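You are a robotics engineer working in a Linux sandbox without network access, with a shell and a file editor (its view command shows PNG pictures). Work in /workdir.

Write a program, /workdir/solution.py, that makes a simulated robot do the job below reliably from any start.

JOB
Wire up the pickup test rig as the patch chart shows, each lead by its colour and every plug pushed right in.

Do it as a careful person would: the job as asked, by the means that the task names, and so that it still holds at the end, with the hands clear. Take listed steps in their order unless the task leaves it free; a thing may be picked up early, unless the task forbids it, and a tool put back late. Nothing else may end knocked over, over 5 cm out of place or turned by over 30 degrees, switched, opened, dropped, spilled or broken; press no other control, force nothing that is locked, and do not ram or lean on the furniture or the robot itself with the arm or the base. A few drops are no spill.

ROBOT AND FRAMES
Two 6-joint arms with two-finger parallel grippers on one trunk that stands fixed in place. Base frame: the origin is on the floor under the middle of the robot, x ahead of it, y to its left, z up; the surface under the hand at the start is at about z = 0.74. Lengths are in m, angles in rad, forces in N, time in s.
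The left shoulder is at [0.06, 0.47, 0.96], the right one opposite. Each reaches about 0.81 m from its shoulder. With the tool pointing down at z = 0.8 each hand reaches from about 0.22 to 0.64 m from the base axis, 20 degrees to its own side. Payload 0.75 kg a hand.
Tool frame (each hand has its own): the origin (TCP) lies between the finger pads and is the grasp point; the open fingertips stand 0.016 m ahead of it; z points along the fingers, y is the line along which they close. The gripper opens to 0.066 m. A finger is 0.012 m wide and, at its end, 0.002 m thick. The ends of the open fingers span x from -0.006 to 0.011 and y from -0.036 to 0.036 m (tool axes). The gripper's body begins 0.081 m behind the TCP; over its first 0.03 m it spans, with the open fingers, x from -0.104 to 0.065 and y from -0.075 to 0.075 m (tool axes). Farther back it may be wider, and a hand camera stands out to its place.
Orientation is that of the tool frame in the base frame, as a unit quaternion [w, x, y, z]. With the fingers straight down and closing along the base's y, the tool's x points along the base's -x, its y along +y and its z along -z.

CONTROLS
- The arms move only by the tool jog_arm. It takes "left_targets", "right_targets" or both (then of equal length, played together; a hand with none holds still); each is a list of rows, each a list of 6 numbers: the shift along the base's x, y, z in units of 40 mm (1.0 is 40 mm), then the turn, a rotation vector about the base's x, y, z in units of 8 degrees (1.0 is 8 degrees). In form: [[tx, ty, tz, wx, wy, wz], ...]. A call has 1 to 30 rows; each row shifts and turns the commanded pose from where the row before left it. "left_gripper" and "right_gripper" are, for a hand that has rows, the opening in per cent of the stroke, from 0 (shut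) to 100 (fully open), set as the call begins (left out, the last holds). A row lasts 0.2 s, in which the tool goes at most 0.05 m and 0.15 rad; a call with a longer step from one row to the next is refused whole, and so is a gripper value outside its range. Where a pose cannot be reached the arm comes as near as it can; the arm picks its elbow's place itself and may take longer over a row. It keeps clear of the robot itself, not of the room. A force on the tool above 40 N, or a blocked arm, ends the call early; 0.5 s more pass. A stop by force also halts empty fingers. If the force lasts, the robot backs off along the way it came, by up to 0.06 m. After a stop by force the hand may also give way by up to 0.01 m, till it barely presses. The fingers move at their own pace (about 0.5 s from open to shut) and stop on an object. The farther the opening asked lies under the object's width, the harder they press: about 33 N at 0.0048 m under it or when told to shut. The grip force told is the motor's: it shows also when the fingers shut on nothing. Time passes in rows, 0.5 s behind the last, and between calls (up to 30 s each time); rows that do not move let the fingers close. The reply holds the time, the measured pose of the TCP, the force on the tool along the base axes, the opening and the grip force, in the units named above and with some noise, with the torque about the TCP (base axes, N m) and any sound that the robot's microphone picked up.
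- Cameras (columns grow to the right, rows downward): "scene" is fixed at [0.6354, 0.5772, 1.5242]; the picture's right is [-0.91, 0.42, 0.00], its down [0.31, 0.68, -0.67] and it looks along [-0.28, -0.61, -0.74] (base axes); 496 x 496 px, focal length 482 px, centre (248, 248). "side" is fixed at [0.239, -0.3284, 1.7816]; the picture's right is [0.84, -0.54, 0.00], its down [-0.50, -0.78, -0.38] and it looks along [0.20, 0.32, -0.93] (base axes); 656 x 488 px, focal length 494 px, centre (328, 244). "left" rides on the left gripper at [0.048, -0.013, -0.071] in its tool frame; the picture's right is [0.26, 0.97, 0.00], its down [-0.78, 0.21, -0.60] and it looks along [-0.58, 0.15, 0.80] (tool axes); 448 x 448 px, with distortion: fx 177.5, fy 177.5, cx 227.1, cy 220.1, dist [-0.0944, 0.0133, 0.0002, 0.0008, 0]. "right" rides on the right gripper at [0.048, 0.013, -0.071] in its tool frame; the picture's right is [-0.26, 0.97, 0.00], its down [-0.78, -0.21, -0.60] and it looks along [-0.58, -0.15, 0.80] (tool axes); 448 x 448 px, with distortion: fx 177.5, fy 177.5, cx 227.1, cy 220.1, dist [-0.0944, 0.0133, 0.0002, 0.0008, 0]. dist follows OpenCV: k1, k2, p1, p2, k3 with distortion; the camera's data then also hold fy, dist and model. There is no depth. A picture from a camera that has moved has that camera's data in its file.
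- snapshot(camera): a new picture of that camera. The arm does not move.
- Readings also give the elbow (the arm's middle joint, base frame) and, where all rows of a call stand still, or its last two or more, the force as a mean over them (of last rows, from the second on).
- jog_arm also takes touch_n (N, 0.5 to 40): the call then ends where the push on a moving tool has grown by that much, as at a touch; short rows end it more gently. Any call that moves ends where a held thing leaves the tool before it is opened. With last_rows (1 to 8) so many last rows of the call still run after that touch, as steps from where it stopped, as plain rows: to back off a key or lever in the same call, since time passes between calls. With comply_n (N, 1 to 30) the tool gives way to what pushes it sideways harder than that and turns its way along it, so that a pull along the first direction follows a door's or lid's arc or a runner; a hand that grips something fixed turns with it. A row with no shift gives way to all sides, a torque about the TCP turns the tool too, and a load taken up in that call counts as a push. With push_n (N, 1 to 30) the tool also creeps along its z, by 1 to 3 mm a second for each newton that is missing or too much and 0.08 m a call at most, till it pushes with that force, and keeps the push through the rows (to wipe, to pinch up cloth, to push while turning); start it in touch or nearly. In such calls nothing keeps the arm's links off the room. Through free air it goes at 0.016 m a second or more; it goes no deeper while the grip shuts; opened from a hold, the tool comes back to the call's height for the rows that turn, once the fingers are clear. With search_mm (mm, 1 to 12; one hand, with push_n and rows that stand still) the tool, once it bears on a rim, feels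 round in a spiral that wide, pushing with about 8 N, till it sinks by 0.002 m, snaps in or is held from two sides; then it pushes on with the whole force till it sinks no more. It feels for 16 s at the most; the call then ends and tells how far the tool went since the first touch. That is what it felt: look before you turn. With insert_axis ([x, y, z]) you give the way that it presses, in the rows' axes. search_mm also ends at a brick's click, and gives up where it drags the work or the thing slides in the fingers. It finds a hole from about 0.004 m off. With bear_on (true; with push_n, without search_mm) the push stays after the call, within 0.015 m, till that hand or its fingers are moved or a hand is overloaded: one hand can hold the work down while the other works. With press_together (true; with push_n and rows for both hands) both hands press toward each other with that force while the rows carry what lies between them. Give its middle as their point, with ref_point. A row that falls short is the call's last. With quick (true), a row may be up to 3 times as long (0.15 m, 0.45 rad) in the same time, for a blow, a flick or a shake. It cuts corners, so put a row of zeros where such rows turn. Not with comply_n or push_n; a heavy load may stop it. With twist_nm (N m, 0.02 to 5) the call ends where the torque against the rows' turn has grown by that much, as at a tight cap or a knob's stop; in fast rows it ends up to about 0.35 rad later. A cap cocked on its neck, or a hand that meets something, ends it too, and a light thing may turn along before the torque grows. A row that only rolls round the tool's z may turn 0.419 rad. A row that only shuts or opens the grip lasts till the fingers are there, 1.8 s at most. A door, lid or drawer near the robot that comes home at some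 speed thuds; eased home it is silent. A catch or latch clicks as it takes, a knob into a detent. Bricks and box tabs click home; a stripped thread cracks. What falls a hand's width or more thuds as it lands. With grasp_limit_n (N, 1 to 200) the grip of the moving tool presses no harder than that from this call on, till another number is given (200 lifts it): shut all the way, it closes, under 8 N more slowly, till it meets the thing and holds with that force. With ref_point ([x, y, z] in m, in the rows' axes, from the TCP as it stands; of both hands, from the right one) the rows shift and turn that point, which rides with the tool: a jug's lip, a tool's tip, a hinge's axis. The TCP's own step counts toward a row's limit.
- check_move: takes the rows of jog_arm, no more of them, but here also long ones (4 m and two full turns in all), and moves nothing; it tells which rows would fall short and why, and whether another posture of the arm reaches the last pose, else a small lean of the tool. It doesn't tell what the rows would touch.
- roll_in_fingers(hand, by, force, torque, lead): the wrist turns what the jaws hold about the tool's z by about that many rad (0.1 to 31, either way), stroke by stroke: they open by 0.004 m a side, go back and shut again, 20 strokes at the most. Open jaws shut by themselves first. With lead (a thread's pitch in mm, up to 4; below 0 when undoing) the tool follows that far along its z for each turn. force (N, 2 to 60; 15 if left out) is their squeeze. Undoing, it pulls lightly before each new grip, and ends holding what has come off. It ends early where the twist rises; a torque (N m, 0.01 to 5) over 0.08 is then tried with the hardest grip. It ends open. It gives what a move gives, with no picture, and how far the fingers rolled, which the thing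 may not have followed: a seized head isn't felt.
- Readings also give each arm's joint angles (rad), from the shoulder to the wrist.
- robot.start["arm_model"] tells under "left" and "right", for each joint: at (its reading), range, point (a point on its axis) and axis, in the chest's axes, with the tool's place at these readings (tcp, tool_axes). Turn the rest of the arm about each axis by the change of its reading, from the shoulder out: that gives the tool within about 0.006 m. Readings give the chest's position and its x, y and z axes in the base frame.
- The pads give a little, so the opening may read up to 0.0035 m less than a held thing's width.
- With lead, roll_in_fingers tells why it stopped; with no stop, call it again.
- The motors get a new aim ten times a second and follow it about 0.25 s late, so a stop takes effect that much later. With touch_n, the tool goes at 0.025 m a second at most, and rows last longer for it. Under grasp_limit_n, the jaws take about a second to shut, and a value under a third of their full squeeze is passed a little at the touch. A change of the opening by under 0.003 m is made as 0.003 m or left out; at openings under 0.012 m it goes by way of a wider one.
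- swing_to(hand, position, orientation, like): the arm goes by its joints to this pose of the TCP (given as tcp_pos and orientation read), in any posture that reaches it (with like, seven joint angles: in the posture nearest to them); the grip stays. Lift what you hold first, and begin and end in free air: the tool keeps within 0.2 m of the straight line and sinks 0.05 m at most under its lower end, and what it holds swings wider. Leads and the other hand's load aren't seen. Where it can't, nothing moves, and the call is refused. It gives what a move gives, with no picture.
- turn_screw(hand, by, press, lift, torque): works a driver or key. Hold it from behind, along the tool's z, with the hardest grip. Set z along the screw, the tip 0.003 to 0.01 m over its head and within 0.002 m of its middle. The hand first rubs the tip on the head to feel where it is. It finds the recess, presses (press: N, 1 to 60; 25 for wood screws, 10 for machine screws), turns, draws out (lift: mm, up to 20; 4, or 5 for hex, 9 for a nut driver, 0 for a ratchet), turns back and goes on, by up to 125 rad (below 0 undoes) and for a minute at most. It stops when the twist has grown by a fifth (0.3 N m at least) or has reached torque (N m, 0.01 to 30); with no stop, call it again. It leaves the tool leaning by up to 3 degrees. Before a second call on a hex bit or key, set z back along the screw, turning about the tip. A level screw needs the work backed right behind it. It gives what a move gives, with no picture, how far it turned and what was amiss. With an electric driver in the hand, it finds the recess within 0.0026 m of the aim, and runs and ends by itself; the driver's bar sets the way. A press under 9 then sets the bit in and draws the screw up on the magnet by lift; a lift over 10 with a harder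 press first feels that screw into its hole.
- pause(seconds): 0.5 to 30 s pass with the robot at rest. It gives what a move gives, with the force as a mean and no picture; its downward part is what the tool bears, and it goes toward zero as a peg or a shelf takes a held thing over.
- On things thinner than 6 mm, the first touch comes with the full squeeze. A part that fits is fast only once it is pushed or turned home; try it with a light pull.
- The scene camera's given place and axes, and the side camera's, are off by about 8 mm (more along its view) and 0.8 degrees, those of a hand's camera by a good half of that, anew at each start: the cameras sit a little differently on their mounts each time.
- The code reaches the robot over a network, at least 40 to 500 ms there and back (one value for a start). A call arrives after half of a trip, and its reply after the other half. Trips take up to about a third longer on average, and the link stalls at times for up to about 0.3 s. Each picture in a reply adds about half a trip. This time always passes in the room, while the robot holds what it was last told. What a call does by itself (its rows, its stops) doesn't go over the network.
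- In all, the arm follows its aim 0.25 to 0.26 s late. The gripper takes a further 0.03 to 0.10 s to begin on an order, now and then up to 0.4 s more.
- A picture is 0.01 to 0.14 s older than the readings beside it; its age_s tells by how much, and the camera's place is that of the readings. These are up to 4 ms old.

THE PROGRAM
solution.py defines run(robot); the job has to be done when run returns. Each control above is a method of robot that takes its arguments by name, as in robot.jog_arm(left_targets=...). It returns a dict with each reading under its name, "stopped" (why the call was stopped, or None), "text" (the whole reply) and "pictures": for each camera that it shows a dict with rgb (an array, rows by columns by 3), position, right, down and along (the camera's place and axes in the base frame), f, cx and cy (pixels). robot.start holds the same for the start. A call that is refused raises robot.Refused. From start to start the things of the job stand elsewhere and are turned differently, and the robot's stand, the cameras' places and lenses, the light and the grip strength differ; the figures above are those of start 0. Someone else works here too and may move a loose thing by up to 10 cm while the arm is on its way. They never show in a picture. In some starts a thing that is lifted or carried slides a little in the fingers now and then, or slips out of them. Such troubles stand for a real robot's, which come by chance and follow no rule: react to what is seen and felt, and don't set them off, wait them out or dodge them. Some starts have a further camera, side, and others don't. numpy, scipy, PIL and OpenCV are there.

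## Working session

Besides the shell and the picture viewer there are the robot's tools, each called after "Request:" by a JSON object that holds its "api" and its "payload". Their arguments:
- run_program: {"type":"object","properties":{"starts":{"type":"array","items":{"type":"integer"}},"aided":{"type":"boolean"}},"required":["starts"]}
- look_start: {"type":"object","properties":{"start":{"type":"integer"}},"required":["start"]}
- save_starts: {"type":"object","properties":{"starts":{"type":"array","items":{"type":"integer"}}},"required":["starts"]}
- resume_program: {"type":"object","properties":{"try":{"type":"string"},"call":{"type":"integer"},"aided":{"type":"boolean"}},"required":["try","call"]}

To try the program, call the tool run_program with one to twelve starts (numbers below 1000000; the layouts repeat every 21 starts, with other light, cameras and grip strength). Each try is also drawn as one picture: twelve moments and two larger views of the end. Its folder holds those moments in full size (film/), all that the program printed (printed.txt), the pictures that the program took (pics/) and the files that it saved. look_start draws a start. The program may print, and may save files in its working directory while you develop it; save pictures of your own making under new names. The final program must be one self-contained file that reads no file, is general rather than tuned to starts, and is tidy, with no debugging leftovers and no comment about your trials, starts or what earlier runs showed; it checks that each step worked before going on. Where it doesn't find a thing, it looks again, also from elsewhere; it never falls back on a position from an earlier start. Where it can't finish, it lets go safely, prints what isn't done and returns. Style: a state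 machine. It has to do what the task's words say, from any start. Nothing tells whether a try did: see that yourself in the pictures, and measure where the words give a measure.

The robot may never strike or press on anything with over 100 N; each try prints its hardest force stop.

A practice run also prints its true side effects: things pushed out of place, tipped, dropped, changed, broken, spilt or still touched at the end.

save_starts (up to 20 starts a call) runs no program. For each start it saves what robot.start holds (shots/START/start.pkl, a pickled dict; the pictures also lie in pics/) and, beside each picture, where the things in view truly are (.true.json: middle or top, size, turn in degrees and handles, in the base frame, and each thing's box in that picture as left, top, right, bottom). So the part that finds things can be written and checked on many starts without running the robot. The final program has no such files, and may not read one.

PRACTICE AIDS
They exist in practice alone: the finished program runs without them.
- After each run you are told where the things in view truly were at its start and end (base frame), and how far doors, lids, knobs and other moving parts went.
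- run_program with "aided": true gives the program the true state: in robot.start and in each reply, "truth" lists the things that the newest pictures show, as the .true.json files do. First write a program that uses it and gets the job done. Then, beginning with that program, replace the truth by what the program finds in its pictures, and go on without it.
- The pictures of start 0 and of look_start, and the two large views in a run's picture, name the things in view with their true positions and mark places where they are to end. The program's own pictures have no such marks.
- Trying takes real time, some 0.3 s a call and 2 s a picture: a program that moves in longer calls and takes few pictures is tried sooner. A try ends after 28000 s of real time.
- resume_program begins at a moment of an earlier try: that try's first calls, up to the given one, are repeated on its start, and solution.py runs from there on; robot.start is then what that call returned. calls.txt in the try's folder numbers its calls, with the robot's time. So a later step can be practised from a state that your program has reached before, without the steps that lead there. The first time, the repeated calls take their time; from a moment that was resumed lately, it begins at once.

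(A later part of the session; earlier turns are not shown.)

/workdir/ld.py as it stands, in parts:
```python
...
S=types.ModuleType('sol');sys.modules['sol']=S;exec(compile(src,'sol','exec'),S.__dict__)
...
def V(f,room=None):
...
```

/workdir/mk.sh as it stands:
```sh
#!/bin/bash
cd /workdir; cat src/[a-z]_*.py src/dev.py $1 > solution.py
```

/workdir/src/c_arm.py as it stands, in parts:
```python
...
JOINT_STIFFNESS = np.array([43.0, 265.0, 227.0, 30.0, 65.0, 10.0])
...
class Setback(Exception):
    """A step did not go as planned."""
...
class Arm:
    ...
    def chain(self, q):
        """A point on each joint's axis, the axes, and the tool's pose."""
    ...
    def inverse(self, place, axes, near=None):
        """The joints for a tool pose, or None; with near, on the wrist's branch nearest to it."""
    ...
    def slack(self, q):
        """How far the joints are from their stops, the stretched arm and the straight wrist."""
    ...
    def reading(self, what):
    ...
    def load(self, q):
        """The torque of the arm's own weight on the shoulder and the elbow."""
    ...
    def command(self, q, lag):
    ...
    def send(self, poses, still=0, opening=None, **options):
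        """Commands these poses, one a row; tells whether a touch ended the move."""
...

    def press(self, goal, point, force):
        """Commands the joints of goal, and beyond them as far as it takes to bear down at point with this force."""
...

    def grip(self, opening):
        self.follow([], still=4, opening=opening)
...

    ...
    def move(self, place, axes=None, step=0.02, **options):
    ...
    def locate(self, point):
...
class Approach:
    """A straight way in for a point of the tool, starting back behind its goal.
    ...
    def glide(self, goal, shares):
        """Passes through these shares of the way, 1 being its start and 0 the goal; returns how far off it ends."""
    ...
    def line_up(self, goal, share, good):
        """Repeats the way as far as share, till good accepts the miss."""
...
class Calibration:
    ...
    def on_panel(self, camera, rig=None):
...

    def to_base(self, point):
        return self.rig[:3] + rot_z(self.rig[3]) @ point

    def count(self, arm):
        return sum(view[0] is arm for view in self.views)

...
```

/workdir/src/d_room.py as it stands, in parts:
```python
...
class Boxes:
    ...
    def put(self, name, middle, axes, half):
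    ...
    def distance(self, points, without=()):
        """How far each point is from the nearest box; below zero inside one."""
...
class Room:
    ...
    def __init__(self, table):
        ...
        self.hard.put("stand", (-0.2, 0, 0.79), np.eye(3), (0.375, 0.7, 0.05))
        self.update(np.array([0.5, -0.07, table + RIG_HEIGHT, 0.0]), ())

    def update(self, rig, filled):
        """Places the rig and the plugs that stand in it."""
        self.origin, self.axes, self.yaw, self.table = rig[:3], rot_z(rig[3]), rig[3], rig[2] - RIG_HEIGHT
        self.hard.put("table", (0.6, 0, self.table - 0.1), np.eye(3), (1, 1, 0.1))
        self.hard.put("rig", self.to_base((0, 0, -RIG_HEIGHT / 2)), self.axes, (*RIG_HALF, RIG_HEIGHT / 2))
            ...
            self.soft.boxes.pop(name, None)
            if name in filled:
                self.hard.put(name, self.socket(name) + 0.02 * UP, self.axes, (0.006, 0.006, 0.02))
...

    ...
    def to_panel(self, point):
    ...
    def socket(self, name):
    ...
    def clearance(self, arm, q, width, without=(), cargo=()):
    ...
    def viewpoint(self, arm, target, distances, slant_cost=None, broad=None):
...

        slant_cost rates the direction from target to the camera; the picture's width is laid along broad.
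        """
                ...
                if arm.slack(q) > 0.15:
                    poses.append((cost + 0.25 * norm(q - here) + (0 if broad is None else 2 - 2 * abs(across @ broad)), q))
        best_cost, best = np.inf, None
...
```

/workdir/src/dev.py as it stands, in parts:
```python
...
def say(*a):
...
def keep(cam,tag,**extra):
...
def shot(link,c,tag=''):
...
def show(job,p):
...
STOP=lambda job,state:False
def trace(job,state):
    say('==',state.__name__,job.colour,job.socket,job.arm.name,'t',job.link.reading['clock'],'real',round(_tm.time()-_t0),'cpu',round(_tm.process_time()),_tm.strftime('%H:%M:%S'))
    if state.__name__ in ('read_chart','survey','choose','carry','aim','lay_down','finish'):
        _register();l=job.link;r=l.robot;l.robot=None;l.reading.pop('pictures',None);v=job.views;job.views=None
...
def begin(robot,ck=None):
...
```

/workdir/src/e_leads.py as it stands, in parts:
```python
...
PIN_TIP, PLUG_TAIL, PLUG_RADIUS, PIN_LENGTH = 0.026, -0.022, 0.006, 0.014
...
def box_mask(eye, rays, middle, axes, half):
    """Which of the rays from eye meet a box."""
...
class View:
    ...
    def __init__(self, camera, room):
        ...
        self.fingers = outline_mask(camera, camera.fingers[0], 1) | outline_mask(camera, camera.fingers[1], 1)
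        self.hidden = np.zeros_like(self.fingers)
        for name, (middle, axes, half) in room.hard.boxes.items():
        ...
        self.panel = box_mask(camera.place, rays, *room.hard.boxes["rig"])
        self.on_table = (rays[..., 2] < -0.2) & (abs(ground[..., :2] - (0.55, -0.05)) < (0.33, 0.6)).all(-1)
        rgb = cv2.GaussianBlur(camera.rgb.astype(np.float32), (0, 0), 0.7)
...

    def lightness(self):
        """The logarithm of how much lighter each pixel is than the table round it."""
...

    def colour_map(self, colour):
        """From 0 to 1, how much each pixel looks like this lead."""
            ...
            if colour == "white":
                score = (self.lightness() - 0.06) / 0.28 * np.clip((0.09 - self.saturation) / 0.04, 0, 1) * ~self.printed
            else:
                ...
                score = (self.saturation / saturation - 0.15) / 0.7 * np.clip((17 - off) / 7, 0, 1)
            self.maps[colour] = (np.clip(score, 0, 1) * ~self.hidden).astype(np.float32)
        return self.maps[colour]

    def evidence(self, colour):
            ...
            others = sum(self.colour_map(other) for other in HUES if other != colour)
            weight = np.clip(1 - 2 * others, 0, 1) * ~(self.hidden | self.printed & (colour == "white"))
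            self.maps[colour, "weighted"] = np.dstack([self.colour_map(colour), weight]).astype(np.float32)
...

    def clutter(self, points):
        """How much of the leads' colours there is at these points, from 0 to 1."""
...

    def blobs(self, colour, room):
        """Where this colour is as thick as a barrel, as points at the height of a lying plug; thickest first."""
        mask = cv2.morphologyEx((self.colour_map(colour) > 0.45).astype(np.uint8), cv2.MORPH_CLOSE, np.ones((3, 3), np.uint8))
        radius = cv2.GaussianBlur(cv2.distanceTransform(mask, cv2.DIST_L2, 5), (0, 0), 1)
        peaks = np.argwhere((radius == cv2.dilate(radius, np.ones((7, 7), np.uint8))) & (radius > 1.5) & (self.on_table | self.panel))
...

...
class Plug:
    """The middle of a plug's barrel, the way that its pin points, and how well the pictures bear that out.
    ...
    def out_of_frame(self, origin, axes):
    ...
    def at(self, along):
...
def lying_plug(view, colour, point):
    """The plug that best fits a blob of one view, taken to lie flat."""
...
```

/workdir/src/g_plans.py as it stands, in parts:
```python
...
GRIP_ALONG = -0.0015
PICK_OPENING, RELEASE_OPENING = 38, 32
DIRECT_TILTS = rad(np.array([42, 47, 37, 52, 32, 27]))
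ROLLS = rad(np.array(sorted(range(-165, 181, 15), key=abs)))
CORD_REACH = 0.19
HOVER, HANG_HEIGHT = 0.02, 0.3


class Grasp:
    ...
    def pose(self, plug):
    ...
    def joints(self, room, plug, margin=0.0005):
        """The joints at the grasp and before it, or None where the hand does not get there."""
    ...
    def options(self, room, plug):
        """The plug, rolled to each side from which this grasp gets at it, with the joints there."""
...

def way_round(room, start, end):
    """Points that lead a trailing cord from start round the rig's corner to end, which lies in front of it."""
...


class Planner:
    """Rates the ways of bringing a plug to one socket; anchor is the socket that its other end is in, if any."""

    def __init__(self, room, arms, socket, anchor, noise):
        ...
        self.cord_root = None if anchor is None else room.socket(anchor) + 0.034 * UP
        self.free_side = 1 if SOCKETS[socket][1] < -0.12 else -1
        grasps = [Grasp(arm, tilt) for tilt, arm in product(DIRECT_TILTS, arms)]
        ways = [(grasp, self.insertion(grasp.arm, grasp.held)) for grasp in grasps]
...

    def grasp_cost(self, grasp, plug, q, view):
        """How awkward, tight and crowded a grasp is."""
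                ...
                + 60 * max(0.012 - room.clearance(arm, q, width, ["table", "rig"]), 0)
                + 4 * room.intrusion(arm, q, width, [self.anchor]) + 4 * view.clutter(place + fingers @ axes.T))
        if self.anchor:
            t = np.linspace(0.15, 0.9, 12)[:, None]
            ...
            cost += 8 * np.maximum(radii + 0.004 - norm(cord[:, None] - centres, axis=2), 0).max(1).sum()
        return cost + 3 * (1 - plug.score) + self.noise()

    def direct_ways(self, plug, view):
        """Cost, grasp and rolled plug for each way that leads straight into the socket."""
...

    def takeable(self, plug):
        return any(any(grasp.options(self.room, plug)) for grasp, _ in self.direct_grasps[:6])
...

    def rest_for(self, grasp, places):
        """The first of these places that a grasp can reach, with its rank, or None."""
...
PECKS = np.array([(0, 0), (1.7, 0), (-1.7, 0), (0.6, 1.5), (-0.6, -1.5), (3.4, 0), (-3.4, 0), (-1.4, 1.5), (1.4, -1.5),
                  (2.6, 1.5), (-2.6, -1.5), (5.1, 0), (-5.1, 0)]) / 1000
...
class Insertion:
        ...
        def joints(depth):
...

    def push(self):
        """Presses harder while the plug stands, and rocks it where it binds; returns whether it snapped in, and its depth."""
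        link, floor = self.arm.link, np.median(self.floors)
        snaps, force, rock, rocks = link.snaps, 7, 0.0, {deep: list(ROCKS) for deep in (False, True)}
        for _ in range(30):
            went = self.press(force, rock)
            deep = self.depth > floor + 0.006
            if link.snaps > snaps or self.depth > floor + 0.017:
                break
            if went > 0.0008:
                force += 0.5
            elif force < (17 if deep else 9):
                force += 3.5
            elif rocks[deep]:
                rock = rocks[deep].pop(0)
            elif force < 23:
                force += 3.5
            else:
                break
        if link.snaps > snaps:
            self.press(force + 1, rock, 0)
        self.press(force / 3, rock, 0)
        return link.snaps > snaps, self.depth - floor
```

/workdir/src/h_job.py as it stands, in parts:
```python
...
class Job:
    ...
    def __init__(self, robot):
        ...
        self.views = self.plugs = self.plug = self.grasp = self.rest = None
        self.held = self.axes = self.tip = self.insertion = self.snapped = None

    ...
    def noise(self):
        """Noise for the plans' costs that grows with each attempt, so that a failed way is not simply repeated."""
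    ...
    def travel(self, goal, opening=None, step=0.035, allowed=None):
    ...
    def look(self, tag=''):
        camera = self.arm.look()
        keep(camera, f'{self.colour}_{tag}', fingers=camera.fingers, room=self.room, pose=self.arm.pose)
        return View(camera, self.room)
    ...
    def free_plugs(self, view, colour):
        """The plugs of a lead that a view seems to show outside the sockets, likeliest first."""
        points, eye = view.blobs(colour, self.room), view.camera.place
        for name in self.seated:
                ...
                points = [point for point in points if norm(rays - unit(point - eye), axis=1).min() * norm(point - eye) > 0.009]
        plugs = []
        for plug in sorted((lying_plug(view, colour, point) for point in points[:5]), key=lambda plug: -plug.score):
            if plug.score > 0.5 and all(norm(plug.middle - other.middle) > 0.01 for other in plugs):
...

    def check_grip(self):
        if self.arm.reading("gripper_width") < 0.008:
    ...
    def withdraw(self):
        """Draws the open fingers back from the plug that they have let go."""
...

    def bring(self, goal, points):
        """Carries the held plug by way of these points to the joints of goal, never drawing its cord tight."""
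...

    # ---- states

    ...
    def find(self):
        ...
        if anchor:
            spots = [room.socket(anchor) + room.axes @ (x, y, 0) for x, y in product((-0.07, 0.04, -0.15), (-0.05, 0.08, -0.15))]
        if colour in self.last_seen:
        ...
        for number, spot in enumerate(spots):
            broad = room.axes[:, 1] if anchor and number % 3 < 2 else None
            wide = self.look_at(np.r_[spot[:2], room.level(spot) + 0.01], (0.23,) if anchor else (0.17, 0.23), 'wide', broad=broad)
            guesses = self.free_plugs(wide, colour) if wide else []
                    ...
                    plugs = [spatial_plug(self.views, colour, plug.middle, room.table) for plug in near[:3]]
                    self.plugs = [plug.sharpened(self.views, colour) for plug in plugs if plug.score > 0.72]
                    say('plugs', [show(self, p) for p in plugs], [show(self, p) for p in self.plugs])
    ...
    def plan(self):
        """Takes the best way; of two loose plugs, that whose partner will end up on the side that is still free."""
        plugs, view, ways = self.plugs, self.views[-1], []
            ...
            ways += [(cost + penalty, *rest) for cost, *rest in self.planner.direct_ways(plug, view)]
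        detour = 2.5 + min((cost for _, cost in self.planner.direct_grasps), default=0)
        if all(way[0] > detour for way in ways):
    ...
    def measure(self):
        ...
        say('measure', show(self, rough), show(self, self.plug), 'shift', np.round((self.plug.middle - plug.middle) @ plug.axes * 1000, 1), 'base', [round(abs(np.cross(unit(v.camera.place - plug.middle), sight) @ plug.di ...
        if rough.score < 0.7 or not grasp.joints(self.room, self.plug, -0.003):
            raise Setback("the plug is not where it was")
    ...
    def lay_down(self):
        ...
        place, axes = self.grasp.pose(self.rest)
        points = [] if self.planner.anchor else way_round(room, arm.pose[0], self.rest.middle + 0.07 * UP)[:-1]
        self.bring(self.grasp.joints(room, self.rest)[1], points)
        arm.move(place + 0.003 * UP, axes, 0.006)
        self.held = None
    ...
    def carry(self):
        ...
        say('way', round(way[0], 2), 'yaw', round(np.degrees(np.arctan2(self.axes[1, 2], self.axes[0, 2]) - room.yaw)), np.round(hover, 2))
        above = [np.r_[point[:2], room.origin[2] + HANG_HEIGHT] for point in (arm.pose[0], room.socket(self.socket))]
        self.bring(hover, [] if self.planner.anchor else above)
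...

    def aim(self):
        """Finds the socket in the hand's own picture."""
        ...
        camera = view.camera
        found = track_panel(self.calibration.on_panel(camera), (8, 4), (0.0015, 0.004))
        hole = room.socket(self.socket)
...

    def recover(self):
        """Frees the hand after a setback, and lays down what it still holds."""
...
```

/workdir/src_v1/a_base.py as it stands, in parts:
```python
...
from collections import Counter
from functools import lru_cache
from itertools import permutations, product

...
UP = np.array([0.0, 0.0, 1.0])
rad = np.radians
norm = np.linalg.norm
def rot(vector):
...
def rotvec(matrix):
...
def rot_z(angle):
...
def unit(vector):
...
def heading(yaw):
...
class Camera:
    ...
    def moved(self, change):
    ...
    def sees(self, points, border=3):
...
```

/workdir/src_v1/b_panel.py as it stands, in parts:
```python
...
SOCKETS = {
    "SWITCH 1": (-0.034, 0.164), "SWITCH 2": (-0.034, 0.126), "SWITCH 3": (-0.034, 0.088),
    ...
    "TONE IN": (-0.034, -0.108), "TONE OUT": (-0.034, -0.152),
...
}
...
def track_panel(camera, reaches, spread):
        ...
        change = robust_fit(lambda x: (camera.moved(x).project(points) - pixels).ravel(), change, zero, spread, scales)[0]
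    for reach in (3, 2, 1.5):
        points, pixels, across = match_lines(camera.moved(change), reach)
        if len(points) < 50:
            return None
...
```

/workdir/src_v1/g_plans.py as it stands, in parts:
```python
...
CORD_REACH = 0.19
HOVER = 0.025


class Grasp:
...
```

```bash
cd /workdir && python - <<'E'
def sub(p,a,b,n=1):
    s=open(p).read(); assert s.count(a)>=1,(p,a); open(p,'w').write(s.replace(a,b) if n==0 else s.replace(a,b,n))
def cut(p,a,b,new):
    s=open(p).read(); i=s.index(a); j=s.index(b,i) if b else len(s); open(p,'w').write(s[:i]+new+s[j:])
import builtins; builtins.sub=sub
open('ed.py','w').write('''def sub(p,a,b,n=1):
    p='/workdir/src/'+p; s=open(p).read(); assert s.count(a)>=1,(p,a); open(p,'w').write(s.replace(a,b) if n==0 else s.replace(a,b,n))
def cut(p,a,b,new):
    p='/workdir/src/'+p; s=open(p).read(); i=s.index(a); j=s.index(b,i) if b else len(s); open(p,'w').write(s[:i]+new+s[j:])
''')
E
python - <<'E'
from ed import *
# panel
sub('b_panel.py','''    for reach in (3, 2, 1.5):
        points, pixels, across = match_lines(camera.moved(change), reach)
        if len(points) < 50:''','''    for reach in (4, 3, 2, 1.5):
        points, pixels, across = match_lines(camera.moved(change), reach)
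        if len(points) < 45:''')
# arm
cut('c_arm.py','    def press(self, goal','    def grip(','''    def press(self, steps, point):
        """For each pair of joints and force, commands the joints and as much beyond them as it takes to push so at point."""
        poses = []
        for goal, force in steps:
            points, spins = self.chain(goal)[:2]
            poses.append(self.command(goal, self.lag + np.cross(spins, point - points) @ force / JOINT_STIFFNESS))
            self.aim = goal
        place, axes = poses[0]
        half = (place + self.sent[0]) / 2, rot(rotvec(axes @ self.sent[1].T) / 2) @ self.sent[1]
        self.send([half] + poses, still=2)

''')
sub('c_arm.py','''    def count(self, arm):''','''    def follow_rig(self, camera):
        """Checks the rig's place in a picture that should show it well; tells whether it has moved."""
        expected = self.on_panel(camera)
        near = norm(LINE_POINTS - expected.place, axis=1) < 0.3
        if (expected.sees(LINE_POINTS, 20) & near).sum() < 120 or expected.place[2] < 0.09:
            return False
        found = track_panel(expected, (), (0.004, 0.01))
        for rig in () if found else search_panel(camera, self.rig[2])[:12:3]:
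            found = found or track_panel(self.on_panel(camera, rig), (12, 5), (0.004, 0.02))
        if not found:
            return False
        seen, turn = found[0], camera.axes @ found[0].axes.T
        spot = np.r_[seen.place[:2].clip(-RIG_HALF, RIG_HALF), 0]
        yaw, there = np.arctan2(turn[1, 0], turn[0, 0]), camera.place + turn @ (spot - seen.place)
        if norm((there - self.to_base(spot))[:2]) < 0.004 and abs(yaw - self.rig[3]) < 0.02:
            return False
        self.rig = np.r_[(there - rot_z(yaw) @ spot)[:2], self.rig[2], yaw]
        return True

    def count(self, arm):''')
# views
cut('e_leads.py','        self.hidden = np.zeros_like','        self.on_table =','''        self.room, self.seated = room, dict(room.seated)
        self.boxes = {name: box_mask(camera.place, rays, middle, axes, half + 0.003 * (name != "rig"))
                      for name, (middle, axes, half) in room.hard.boxes.items() if name != "table"}
        self.hidden = self.region("pickups", "chart", "stand", "trimmer")
        self.panel = self.region("rig")
''')
sub('e_leads.py','''    def lightness(self):''','''    def region(self, *names):
        """The pixels of the room's boxes whose names begin so."""
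        return np.any([mask for name, mask in self.boxes.items() if name.startswith(names)] + [self.fingers & False], 0)

    def decoys(self, colour):
        """The pixels where something other than a loose plug has this colour."""
        seated = self.region(*(name for name in self.seated if self.seated[name] == colour))
        if colour == "white":
            return seated | self.hidden | self.printed
        return seated | self.region(*{"blue": ["trimmer"], "yellow": ["pickups"]}.get(colour, ()))

    def lightness(self):''')
sub('e_leads.py',"np.clip((0.09 - self.saturation) / 0.04, 0, 1) * ~self.printed","np.clip((0.09 - self.saturation) / 0.04, 0, 1)")
sub('e_leads.py',"(np.clip(score, 0, 1) * ~self.hidden)","(np.clip(score, 0, 1) * ~self.decoys(colour))")
sub('e_leads.py',"~(self.hidden | self.printed & (colour == \"white\"))","~self.decoys(colour)")
sub('e_leads.py','''    def blobs(self, colour, room):''','''    def blobs(self, colour):''')
sub('e_leads.py','''        mask = cv2.morphologyEx((self.colour_map(colour) > 0.45).astype(np.uint8), cv2.MORPH_CLOSE, np.ones((3, 3), np.uint8))
''','''        room, mask = self.room, (self.colour_map(colour) > 0.45) & ~self.region("chart", "stand")
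        mask = cv2.morphologyEx(mask.astype(np.uint8), cv2.MORPH_CLOSE, np.ones((3, 3), np.uint8))
''')
# room
sub('d_room.py','''def update(self, rig, filled):''','''def update(self, rig, seated):''')
sub('d_room.py','''        self.hard.put("table"''','''        self.seated = seated
        self.hard.put("table"''')
sub('d_room.py','if name in filled:','if name in seated:')
sub('d_room.py','table + RIG_HEIGHT, 0.0]), ())','table + RIG_HEIGHT, 0.0]), {})')
sub('d_room.py','''    def to_base(self, point):''','''    def with_plug(self, socket, colour):
        """The room as it will be with one more plug in."""
        room = deepcopy(self)
        room.update(np.r_[self.origin, self.yaw], {**self.seated, socket: colour})
        return room

    def to_base(self, point):''')
sub('a_base.py','from functools import lru_cache\nfrom itertools import permutations, product','from copy import deepcopy\nfrom functools import lru_cache\nfrom itertools import islice, product')
# plans
sub('g_plans.py','[42, 47, 37, 52, 32, 27]','[42, 32, 22, 37, 47, 27, 52]')
sub('g_plans.py','CORD_REACH = 0.19','CORD_REACH = 0.205')
sub('g_plans.py','HOVER, HANG_HEIGHT = 0.02, 0.3\n','HOVER = 0.02\nHANG_DROP, HANG_AHEAD = 0.185, 0.035\n')
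cut('g_plans.py','def way_round','class Planner','')
sub('g_plans.py',"        self.free_side = 1 if SOCKETS[socket][1] < -0.12 else -1\n","")
sub('g_plans.py','def grasp_cost(self, grasp, plug, q, view):','def grasp_cost(self, grasp, plug, q, view=None):')
sub('g_plans.py',''' + 4 * view.clutter(place + fingers @ axes.T))
''',''')
        if view:
            cost += 4 * view.clutter(place + fingers @ axes.T) + 3 * (1 - plug.score)
''')
sub('g_plans.py',"return cost + 3 * (1 - plug.score) + self.noise()","return cost + self.noise()")
cut('g_plans.py','    def takeable(','    def rest_for(','''    def effort(self, plug):
        """About what it would cost to take a plug that lay so, and to put it in."""
        grasps = [(grasp, cost) for grasp, cost in self.direct_grasps if grasp.tilt in DIRECT_TILTS[:3]]
        return min([cost + self.grasp_cost(grasp, *option) for grasp, cost in grasps
                    for option in islice(grasp.options(self.room, plug), 1)] + [6])

    def resting_places(self):
        """Poses in front of the rig in which to leave a plug so that it can be taken for the socket; best first."""
        room, places = self.room, []
        if self.anchor:
            anchor = room.socket(self.anchor)
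            for reach, yaw in product((0.17, 0.19), rad(np.array([165, 150, 135, 120, -165, -150, -135, -120]))):
                direction = heading(room.yaw + yaw)
                plug = Plug(anchor + reach * direction + (PLUG_RADIUS - RIG_HEIGHT) * UP, direction)
                cord = np.linspace(anchor, plug.at(PLUG_TAIL), 12) * (1, 1, 0) + (anchor[2] + 0.03) * UP
                crowding = 30 * max(0.035 - room.hard.distance(cord, ["table", "rig", "trimmer 0", "trimmer 1", self.anchor]).min(), 0)
                if room.to_panel(plug.middle)[0] < -0.125:
                    places.append((crowding + 15 * max(0.08 - reach * abs(np.sin(yaw)), 0), plug))
        else:
            for x, y, way in product((-0.155, -0.175), np.arange(-0.27, 0.3, 0.06), (1, -1)):
                plug = Plug(room.to_base((x, y, PLUG_RADIUS - RIG_HEIGHT)), heading(room.yaw + way * rad(85)))
                places.append((abs(y - SOCKETS[self.socket][1]), plug))
        rated = []
        for cost, plug in places:
            if min(plug.at(PIN_TIP)[0], plug.at(-0.05)[0]) > 0.25:
                tip, likely = plug.at(PIN_TIP), []
                for turn, dip in product((-0.35, 0.35), (0, 0.6) if self.anchor else (0,)):
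                    direction = np.cos(dip) * heading(plug.yaw + turn) - np.sin(dip) * UP
                    likely.append(Plug(tip - PIN_TIP * direction, direction))
                rated.append((cost + np.mean([self.effort(each) for each in likely]), plug))
        say('places', [(round(c, 1), np.round(room.to_panel(p.middle)[:2] * 1000).tolist()) for c, p in sorted(rated, key=lambda place: place[0])[:5]])
        return [plug for _, plug in sorted(rated, key=lambda place: place[0])]

''')
cut('g_plans.py','ROCKS = ',None,'''WIGGLES = ((3, 0), (6, 0), (3, 2), (6, 3), (9, 3))


class Insertion:
    """The held plug's way into its socket: axes is the tool's turn, tip the pin's end in the tool frame."""

    def __init__(self, arm, axes, tip, hole):
        self.arm, self.axes, self.tip, self.hole = arm, axes, tip, hole
        forward = unit(axes[:, 2] * (1, 1, 0))
        self.frame = np.c_[forward, np.cross(UP, forward), UP]
        self.grip = tip + (PIN_TIP - GRIP_ALONG) * UP @ axes
        self.approach = Approach(arm, axes, tip, 0.016 * UP)
        self.targets = [hole + self.frame[:, :2] @ offset for offset in PECKS]
        self.floors, self.trim = [0.0], np.zeros(3)

    @property
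    def depth(self):
        return self.hole[2] - self.arm.locate(self.tip)[2] - np.median(self.floors)

    def press(self, force, sway=0, rock=0, lead=0.0015):
        """Bears down on the upright pin from where it is; returns how far it went.

        With sway the hand also pushes round to all sides with that force, with rock it nods by so many degrees.
        """
        arm, before, steps = self.arm, self.depth, []
        here, point = arm.locate(self.grip), arm.locate(self.tip)
        for angle in [*np.arange(12) * np.pi / 6, None] if sway else [None]:
            around, nod = (0 * UP, 0) if angle is None else (heading(angle), np.sin(2 * angle))
            axes = rot(self.trim + rad(rock) * nod * self.axes[:, 1]) @ self.axes
            q = arm.inverse(here - lead * UP - axes @ self.grip, axes, arm.aim)
            if q is None:
                raise Setback("the push was out of reach")
            steps.append((q, sway * around - force * UP))
        arm.press(steps, point)
        self.trim = np.clip(self.trim + 0.6 * rotvec(self.axes @ arm.pose[1].T), -0.05, 0.05)
        say('push', force, sway, rock, 'at', np.round((arm.locate(self.tip) - self.hole) @ self.frame * 1000, 1), 'rot', np.round(np.degrees(rotvec(arm.pose[1] @ self.axes.T)) @ self.frame, 1), np.round(arm.reading('force') @ self.frame), arm.link.snaps, DIAG(arm))
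        return self.depth - before

    def peck(self):
        """Sets the pin down at the next spot; tells whether it went into the socket there."""
        if not self.targets:
            raise Setback("the pin did not find the socket")
        arm, frame, floor = self.arm, self.frame, np.median(self.floors)
        target = self.targets.pop(0)
        goal = target - (floor + 0.003) * UP
        miss = self.approach.line_up(goal, 0.36, lambda miss: (abs(miss @ frame) < (0.001, 0.0008, 0.0015)).all())
        self.approach.glide(goal, (0.27, 0.18, 0.09, 0))
        say('peck', np.round((target - self.hole) @ frame * 1000, 1), self.approach.passes, 'miss', np.round(miss @ frame * 1000, 1), 'at', np.round((arm.locate(self.tip) - self.hole) @ frame * 1000, 1))
        self.targets = [other for other in self.targets if norm((other - target + miss)[:2]) > 0.0007]
        self.trim = np.zeros(3)
        for force, sway, least in ((4, 0, 0.0009), (6, 0, 0.0012), (7, 1.5, 0.004)):
            self.press(force, sway)
            if self.depth > 0.004:
                error = (arm.locate(self.tip) - self.hole) * (1, 1, 0)
                say('PINERR', arm.name, np.round(error @ frame * 1000, 1), 'learnt', np.round(arm.pin_error @ self.axes.T @ frame * 1000, 1), 'pecks', len(self.floors))
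                arm.pin_error -= 0.3 * np.clip(error @ self.axes, -0.002, 0.002)
                return True
            if self.depth < least:
                break
        self.floors.append(self.depth + floor)
        return False

    def push(self):
        """Presses harder while the plug stands, and wiggles it where it binds; tells whether it snapped in."""
        link = self.arm.link
        snaps, force, wiggle = link.snaps, 8, (0, 0)
        wiggles = {deep: list(WIGGLES[:5 if deep else 3]) for deep in (False, True)}
        for _ in range(24):
            went, wiggle, deep = self.press(force, *wiggle), (0, 0), self.depth > 0.006
            if link.snaps > snaps or self.depth > 0.017:
                break
            if went > 0.001:
                force += 1
            elif force < (16 if deep else 9):
                force += 4
            elif wiggles[deep]:
                wiggle = wiggles[deep].pop(0)
                force += deep
            elif deep and force < 23:
                force += 3
            else:
                break
        if link.snaps > snaps:
            self.press(force, lead=0)
        self.arm.lag = np.zeros(6)
        self.press(2, lead=0)
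        return link.snaps > snaps


''')
# job
sub('h_job.py','''        keep(camera, f'{self.colour}_{tag}\'''','''        if self.calibration.follow_rig(camera):
            say('RIG MOVED', self.calibration.rig, self.room.origin, self.room.yaw)
            self.room.update(self.calibration.rig, self.seated)
        keep(camera, f'{self.colour}_{tag}\'''')
cut('h_job.py','        points, eye = view.blobs','        plugs = []\n','')
sub('h_job.py','for point in points[:5])','for point in view.blobs(colour)[:5])')
sub('h_job.py','''    def check_grip(self):''','''    def is_seated(self, plug):
        return plug.dip > 1 and any(norm(plug.middle - self.room.socket(name) - 0.012 * UP) < 0.012 for name in self.seated)

    def check_grip(self):''')
sub('h_job.py',"for plug in plugs if plug.score > 0.72]","for plug in plugs if plug.score > 0.72 and not self.is_seated(plug)]")
cut('h_job.py','    def bring(','    # ---- states','''    def stops_at(self, points, goal):
        """Joints that bring the held plug to these points, one after the other, on its way to the joints of goal."""
        arm, stops = self.arm, [goal]
        here, axes = arm.joints, arm.forward(goal)[1]
        for point in points[::-1]:
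            turns = [rot_z(k * np.pi / 12) @ each for k in range(24) for each in (axes, arm.pose[1])]
            for nearer in (0, 0.03, 0.06, 0.1):
                spot = point + nearer * unit(arm.shoulder - point)
                poses = [arm.inverse(spot - turned @ self.held.middle, turned) for turned in turns]
                poses = [q for q in poses if arm.slack(q) > 0.1 and self.room.clearance(arm, q, 0.012) > 0.012]
                if poses:
                    stops.insert(0, min(poses, key=lambda q: norm(q - stops[0]) ** 2 + 0.3 * norm(q - here) ** 2))
                    break
        return stops[:-1]

    def bring(self, goal, root=None, reach=CORD_REACH):
        """Carries the held plug to the joints of goal, never farther from root than its cord reaches."""
        arm = self.arm

        def span(q):
            return norm(self.held.out_of_frame(*arm.forward(q)).at(PLUG_TAIL) - root)

        limit = None if root is None else max(reach, span(arm.joints) + 0.005, span(goal) + 0.005)
        self.travel(goal, step=0.025, allowed=limit and (lambda q: span(q) < limit))
        self.last_seen[self.colour] = arm.locate(self.held.middle)
        self.check_grip()

    def fly(self, spot, goal):
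        """Lifts the held lead clear of everything, and lets its hanging plug down at spot."""
        arm, room = self.arm, self.room
        over = spot - HANG_AHEAD * unit(arm.forward(goal)[1][:, 2] * (1, 1, 0))
        heights = room.table + HANG_DROP + np.array([0.17, 0.15, -0.012])
        for q in self.stops_at([np.r_[point[:2], z] for point, z in zip((arm.pose[0], over, over), heights)], goal):
            self.bring(q)
        shot(self.link, 'scene', '_way')

''')
cut('h_job.py','''        """Takes the best way; of two''','        detour = ','''        """Takes the best way of getting the plug into its socket, by way of a resting place if need be."""
        plugs, view = self.plugs, self.views[-1]
        ways = [way for plug in plugs for way in self.planner.direct_ways(plug, view)]
''')
sub('h_job.py',"if rough.score < 0.7 or not grasp","if rough.score < 0.7 or self.is_seated(rough) or not grasp")
cut('h_job.py','''        points = [] if self.planner.anchor else way_round''','        arm.move(place + 0.003','''        above = self.grasp.joints(room, self.rest)[1]
        if not self.planner.anchor:
            self.fly(self.rest.at(-0.1), above)
        self.bring(above, self.planner.cord_root)
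''')
cut('h_job.py','''        above = [np.r_[point[:2], room.origin''','    def aim(','''        if self.planner.anchor:
            self.bring(hover, self.planner.cord_root)
        else:
            other = next(name for name in self.wiring[self.colour] if name != self.socket)
            places = Planner(room.with_plug(self.socket, self.colour), self.arms, other, self.socket, self.noise).resting_places()
            self.landing = places[0].at(PIN_TIP) if places else room.to_base((-0.15, SOCKETS[self.socket][1], -RIG_HEIGHT))
            self.fly(self.landing, hover)
            self.bring(hover, self.landing, CORD_REACH + 0.04)
        return self.aim

''')
sub('h_job.py',"found = track_panel(self.calibration.on_panel(camera), (8, 4), (0.0015, 0.004))","expected = self.calibration.on_panel(camera)\n        found = track_panel(expected, (), (0.0015, 0.006)) or track_panel(expected, (8, 4), (0.003, 0.006))")
cut('h_job.py','    def push(self):','    def recover(','''    def push(self):
        """Pushes the plug home; where it sticks, takes a fresh grip on it and pushes again."""
        arm, insertion = self.arm, self.insertion
        for fresh in (False, True, True):
            if fresh:
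                arm.grip(RELEASE_OPENING)
                goal = insertion.hole + (PIN_TIP - GRIP_ALONG - 0.008) * UP
                Approach(arm, self.axes, insertion.grip, -0.006 * self.axes[:, 2]).line_up(goal, 0, lambda miss: norm(miss) < 0.0012)
                arm.grip(0)
                say('REGRIP', arm.reading('gripper_width'))
            self.check_grip()
            if insertion.push():
                return self.release
            if insertion.depth < 0.006:
                break
        raise Setback("the plug did not go in")

    def release(self):
        arm, room = self.arm, self.room
        self.seated[self.socket], self.held = self.colour, None
        self.last_seen[self.colour] = self.landing
        room.update(self.calibration.rig, self.seated)
        say('SEATED', self.socket, 'attempt', self.attempts[self.socket])
        arm.grip(RELEASE_OPENING)
        self.withdraw()
        shot(self.link, 'scene')
        return self.choose

''')
sub('h_job.py',"self.insertion = self.snapped = None","self.insertion = self.landing = None")
sub('h_job.py',"""spots = [room.socket(anchor) + room.axes @ (x, y, 0) for x, y in product((-0.07, 0.04, -0.15), (-0.05, 0.08, -0.15))]""","""spots = [room.socket(anchor) + room.axes @ (x, y, 0) for x, y in product((-0.12, 0.04), (0, -0.13, 0.13))]""")
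sub('h_job.py',"""            broad = room.axes[:, 1] if anchor and number % 3 < 2 else None
""","")
sub('h_job.py',"(0.23,) if anchor else (0.17, 0.23), 'wide', broad=broad)","(0.17, 0.23) if number == 0 else (0.23,), 'wide')")
open('/workdir/src/dev.py','a').write('''
def DIAG(arm): return ''
def diag(arm):
    cam=arm.look();f=track_panel(JOB.calibration.on_panel(cam),(),(0.002,0.01))
    if not f: return 'lost'
    T=cam.axes@f[0].axes.T;ins=JOB.insertion
    hole=cam.place+T@(np.r_[SOCKETS[JOB.socket],0]-f[0].place)
    return f'dhole {np.round((hole-ins.hole)@ins.frame*1000,1)} drot {np.round(np.degrees(rotvec(T@JOB.room.axes.T))@ins.frame,1)}'
''')
sub('dev.py',"def trace(job,state):\n","def trace(job,state):\n    global JOB; JOB=job\n")
E
grep -n "broad" src/*.py | cut -c1-120
cat > e.py <<'E'
LIMIT=840
DIAG=diag
STOP=lambda job,state: job.setbacks>=5
def run(robot): begin(robot)
E
./mk.sh e.py; cat > t3.py <<'E'
from ld import *
import time
S.say=lambda *a:print(*a)
l,job,st=pickle.load(open('runs/024_start0/ck/46.pkl','rb'))
room=job.room;room.update(job.calibration.rig,{})
for c,a,b in [('red','NECK','SWITCH 1'),('white','MIDDLE','SWITCH 2'),('blue','BRIDGE','SWITCH 3'),('purple','METER','TONE OUT'),('green','SWITCH OUT','VOLUME IN'),('yellow','VOLUME OUT','TONE IN')]:
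    t=time.time()
    p=Planner(room,job.arms,a,None,lambda:0);print(a,[(g.arm.name[0],round(np.degrees(g.tilt)),round(k,1)) for g,k in p.direct_grasps])
    room=room.with_plug(a,c);p=Planner(room,job.arms,b,a,lambda:0);print(b,[(g.arm.name[0],round(np.degrees(g.tilt)),round(k,1)) for g,k in p.direct_grasps]);p.resting_places();room=room.with_plug(b,c);print(round(time.time()-t,1))
for f in ['024_start1/views/0093_red_wide','024_start4/views/0095_red_wide']:
    c=view('runs/'+f+'.pkl');r=c.extra['room'];r.seated={'NECK':'red'};v=V('runs/'+f+'.pkl',r)
    print([show(type('J',(),{'room':r}),lying_plug(v,'red',p)) for p in v.blobs('red')]) if 0 else print([(np.round(r.to_panel(q.middle)*1000),round(q.score,2)) for q in [lying_plug(v,'red',p) for p in v.blobs('red')]])
E
python t3.py | sed 's/np.float64//g'
```

```text
src/a_base.py:58:    return np.stack(np.broadcast_arrays(xs[:, None], ys[None, :], z), -1)
src/d_room.py:103:    def viewpoint(self, arm, target, distances, slant_cost=None, broad=None):
src/d_room.py:106:        slant_cost rates the direction from target to the camera; the picture's width is laid along br
src/d_room.py:120:                    poses.append((cost + 0.25 * norm(q - here) + (0 if broad is None else 2 - 2 * abs(
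NECK [('l', 42, (0.0)), ('r', 42, (0.5)), ('l', 32, (0.5)), ('r', 32, (1.0)), ('l', 22, (2.1)), ('l', 37, (0.3)), ('r', 37, (0.7)), ('l', 47, (0.3)), ('r', 47, (0.9)), ('l', 27, (1.7)), ('l', 52, (0.5)), ('r', 52, (1.4))]
SWITCH 1 [('l', 42, (0.0)), ('r', 42, (0.1)), ('l', 32, (0.5)), ('r', 32, (0.7)), ('l', 22, (1.0)), ('r', 22, (1.2)), ('l', 37, (0.3)), ('r', 37, (0.4)), ('l', 47, (0.3)), ('r', 47, (0.4)), ('l', 27, (0.8)), ('r', 27, (1.0)), ('l', 52, (0.5)), ('r', 52, (0.7))]
places [((1.0), [-137.0, 235.0]), ((1.5), [-156.0, 189.0]), ((1.6), [-156.0, 91.0]), ((3.4), [-137.0, 45.0]), ((3.9), [-136.0, 184.0])]
0.6
MIDDLE [('l', 42, (0.4)), ('r', 42, (0.0)), ('l', 32, (0.9)), ('r', 32, (0.5)), ('l', 37, (0.6)), ('r', 37, (0.3)), ('l', 47, (0.7)), ('r', 47, (0.3)), ('l', 52, (1.1)), ('r', 52, (0.5))]
SWITCH 2 [('l', 42, (0.7)), ('r', 42, (0.7)), ('l', 32, (1.2)), ('r', 32, (1.1)), ('l', 22, (1.8)), ('r', 22, (1.5)), ('l', 37, (1.0)), ('r', 37, (1.0)), ('l', 47, (1.1)), ('r', 47, (0.9)), ('l', 27, (1.5)), ('r', 27, (1.3)), ('l', 52, (1.5)), ('r', 52, (1.1))]
places [((2.0), [-156.0, 1.0]), ((2.3), [-156.0, 99.0]), ((3.7), [-137.0, -45.0]), ((3.8), [-137.0, 145.0]), ((4.3), [-136.0, 6.0])]
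0.7
BRIDGE [('l', 42, (2.6)), ('r', 42, (0.0)), ('l', 32, (2.7)), ('r', 32, (0.5)), ('l', 37, (3.0)), ('r', 37, (0.3)), ('l', 47, (3.2)), ('r', 47, (0.3)), ('r', 52, (0.6))]
SWITCH 3 [('l', 42, (1.1)), ('r', 42, (0.6)), ('l', 32, (1.5)), ('r', 32, (1.1)), ('l', 22, (2.0)), ('r', 22, (1.5)), ('l', 37, (1.3)), ('r', 37, (0.8)), ('l', 47, (1.5)), ('r', 47, (0.8)), ('l', 27, (1.7)), ('r', 27, (1.3)), ('l', 52, (1.9)), ('r', 52, (1.1))]
places [((2.0), [-156.0, -89.0]), ((2.0), [-156.0, 9.0]), ((3.7), [-137.0, -135.0]), ((3.7), [-137.0, 55.0]), ((4.2), [-136.0, -84.0])]
0.7
METER [('r', 42, (0.2)), ('r', 32, (0.6)), ('r', 22, (1.6)), ('r', 37, (0.4)), ('r', 47, (0.5)), ('r', 27, (1.4)), ('r', 52, (0.8))]
TONE OUT [('r', 42, (0.2)), ('r', 32, (1.0)), ('r', 22, (1.5)), ('r', 37, (0.5)), ('r', 47, (0.4)), ('r', 27, (1.2)), ('r', 52, (0.6))]
places [((1.3), [-137.0, -235.0]), ((1.8), [-156.0, -189.0]), ((1.8), [-156.0, -91.0]), ((3.5), [-137.0, -45.0]), ((4.0), [-136.0, -184.0])]
0.6
SWITCH OUT [('l', 42, (1.3)), ('r', 42, (0.6)), ('l', 32, (1.6)), ('r', 32, (0.9)), ('l', 22, (2.0)), ('r', 22, (1.3)), ('l', 37, (1.4)), ('r', 37, (0.7)), ('l', 47, (1.7)), ('r', 47, (0.9)), ('l', 27, (1.8)), ('r', 27, (1.0)), ('l', 52, (2.3)), ('r', 52, (1.1))]
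VOLUME IN [('l', 42, (2.0)), ('r', 42, (0.3)), ('l', 32, (2.1)), ('r', 32, (0.7)), ('l', 22, (2.5)), ('r', 22, (1.4)), ('l', 37, (2.0)), ('r', 37, (0.5)), ('l', 47, (2.6)), ('r', 47, (0.7)), ('l', 27, (2.3)), ('r', 27, (1.0)), ('l', 52, (3.3)), ('r', 52, (1.1))]
places [((1.0), [-199.0, -51.0]), ((1.0), [-168.0, -90.0]), ((1.0), [-181.0, -41.0]), ((1.5), [-198.0, 0.0]), ((2.1), [-154.0, -76.0])]
0.9
VOLUME OUT [('r', 42, (0.7)), ('r', 32, (1.0)), ('r', 22, (2.0)), ('r', 37, (0.8)), ('r', 47, (1.2)), ('r', 27, (1.4)), ('r', 52, (1.5))]
TONE IN [('r', 42, (0.9)), ('r', 32, (1.1)), ('r', 22, (1.9)), ('r', 37, (1.0)), ('r', 47, (1.3)), ('r', 27, (1.4)), ('r', 52, (1.9))]
places [((2.0), [-218.0, -101.0]), ((2.2), [-198.0, -96.0]), ((2.5), [-199.0, -147.0]), ((2.5), [-181.0, -137.0]), ((2.5), [-168.0, -186.0])]
0.7
[(array([60., 92.,  6.]), (0.82)), (array([166., 240., -36.]), (0.79))]
[(array([ 46., 120.,   6.]), (0.84)), (array([136., 209., -36.]), (0.75)), (array([154., 259., -36.]), (0.87))]
```

```bash
cd /workdir && python - <<'E'
from ed import *
sub('d_room.py',', slant_cost=None, broad=None):',', slant_cost=None):')
sub('d_room.py',"slant_cost rates the direction from target to the camera; the picture's width is laid along broad.","slant_cost rates the direction from target to the camera.")
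sub('d_room.py'," + (0 if broad is None else 2 - 2 * abs(across @ broad))","")
E
./mk.sh e.py; python -c "import ld"; cat > sm.sh <<'E'
#!/bin/bash
# summary of a run number
for d in runs/$1_start*; do echo "## ${d#runs/}  $(tail -n 400 $d/log.txt | grep '\] == ' | tail -1 | cut -d' ' -f3- | sed 's/cpu.*//')"; grep -E 'SEATED|SETBACK|LIMIT|Error|REGRIP|RIG MOVED|== lay_down|PINERR' $d/log.txt | sed -E 's/PINERR (.)[a-z]* \[ *([-0-9.]+) +([-0-9.]+) .*pecks/pin\1(\2,\3)x/; s/SEATED (.*) attempt/OK:\1#/; s/SETBACK [a-z]+ /!/; s/== lay_down.*/lay/; s/stopped in row.*force on the tool passed.*/FORCE/' | cut -c1-60 | tr '\n' ' '; echo; done
E
chmod +x sm.sh
```

```text
(no output)
```

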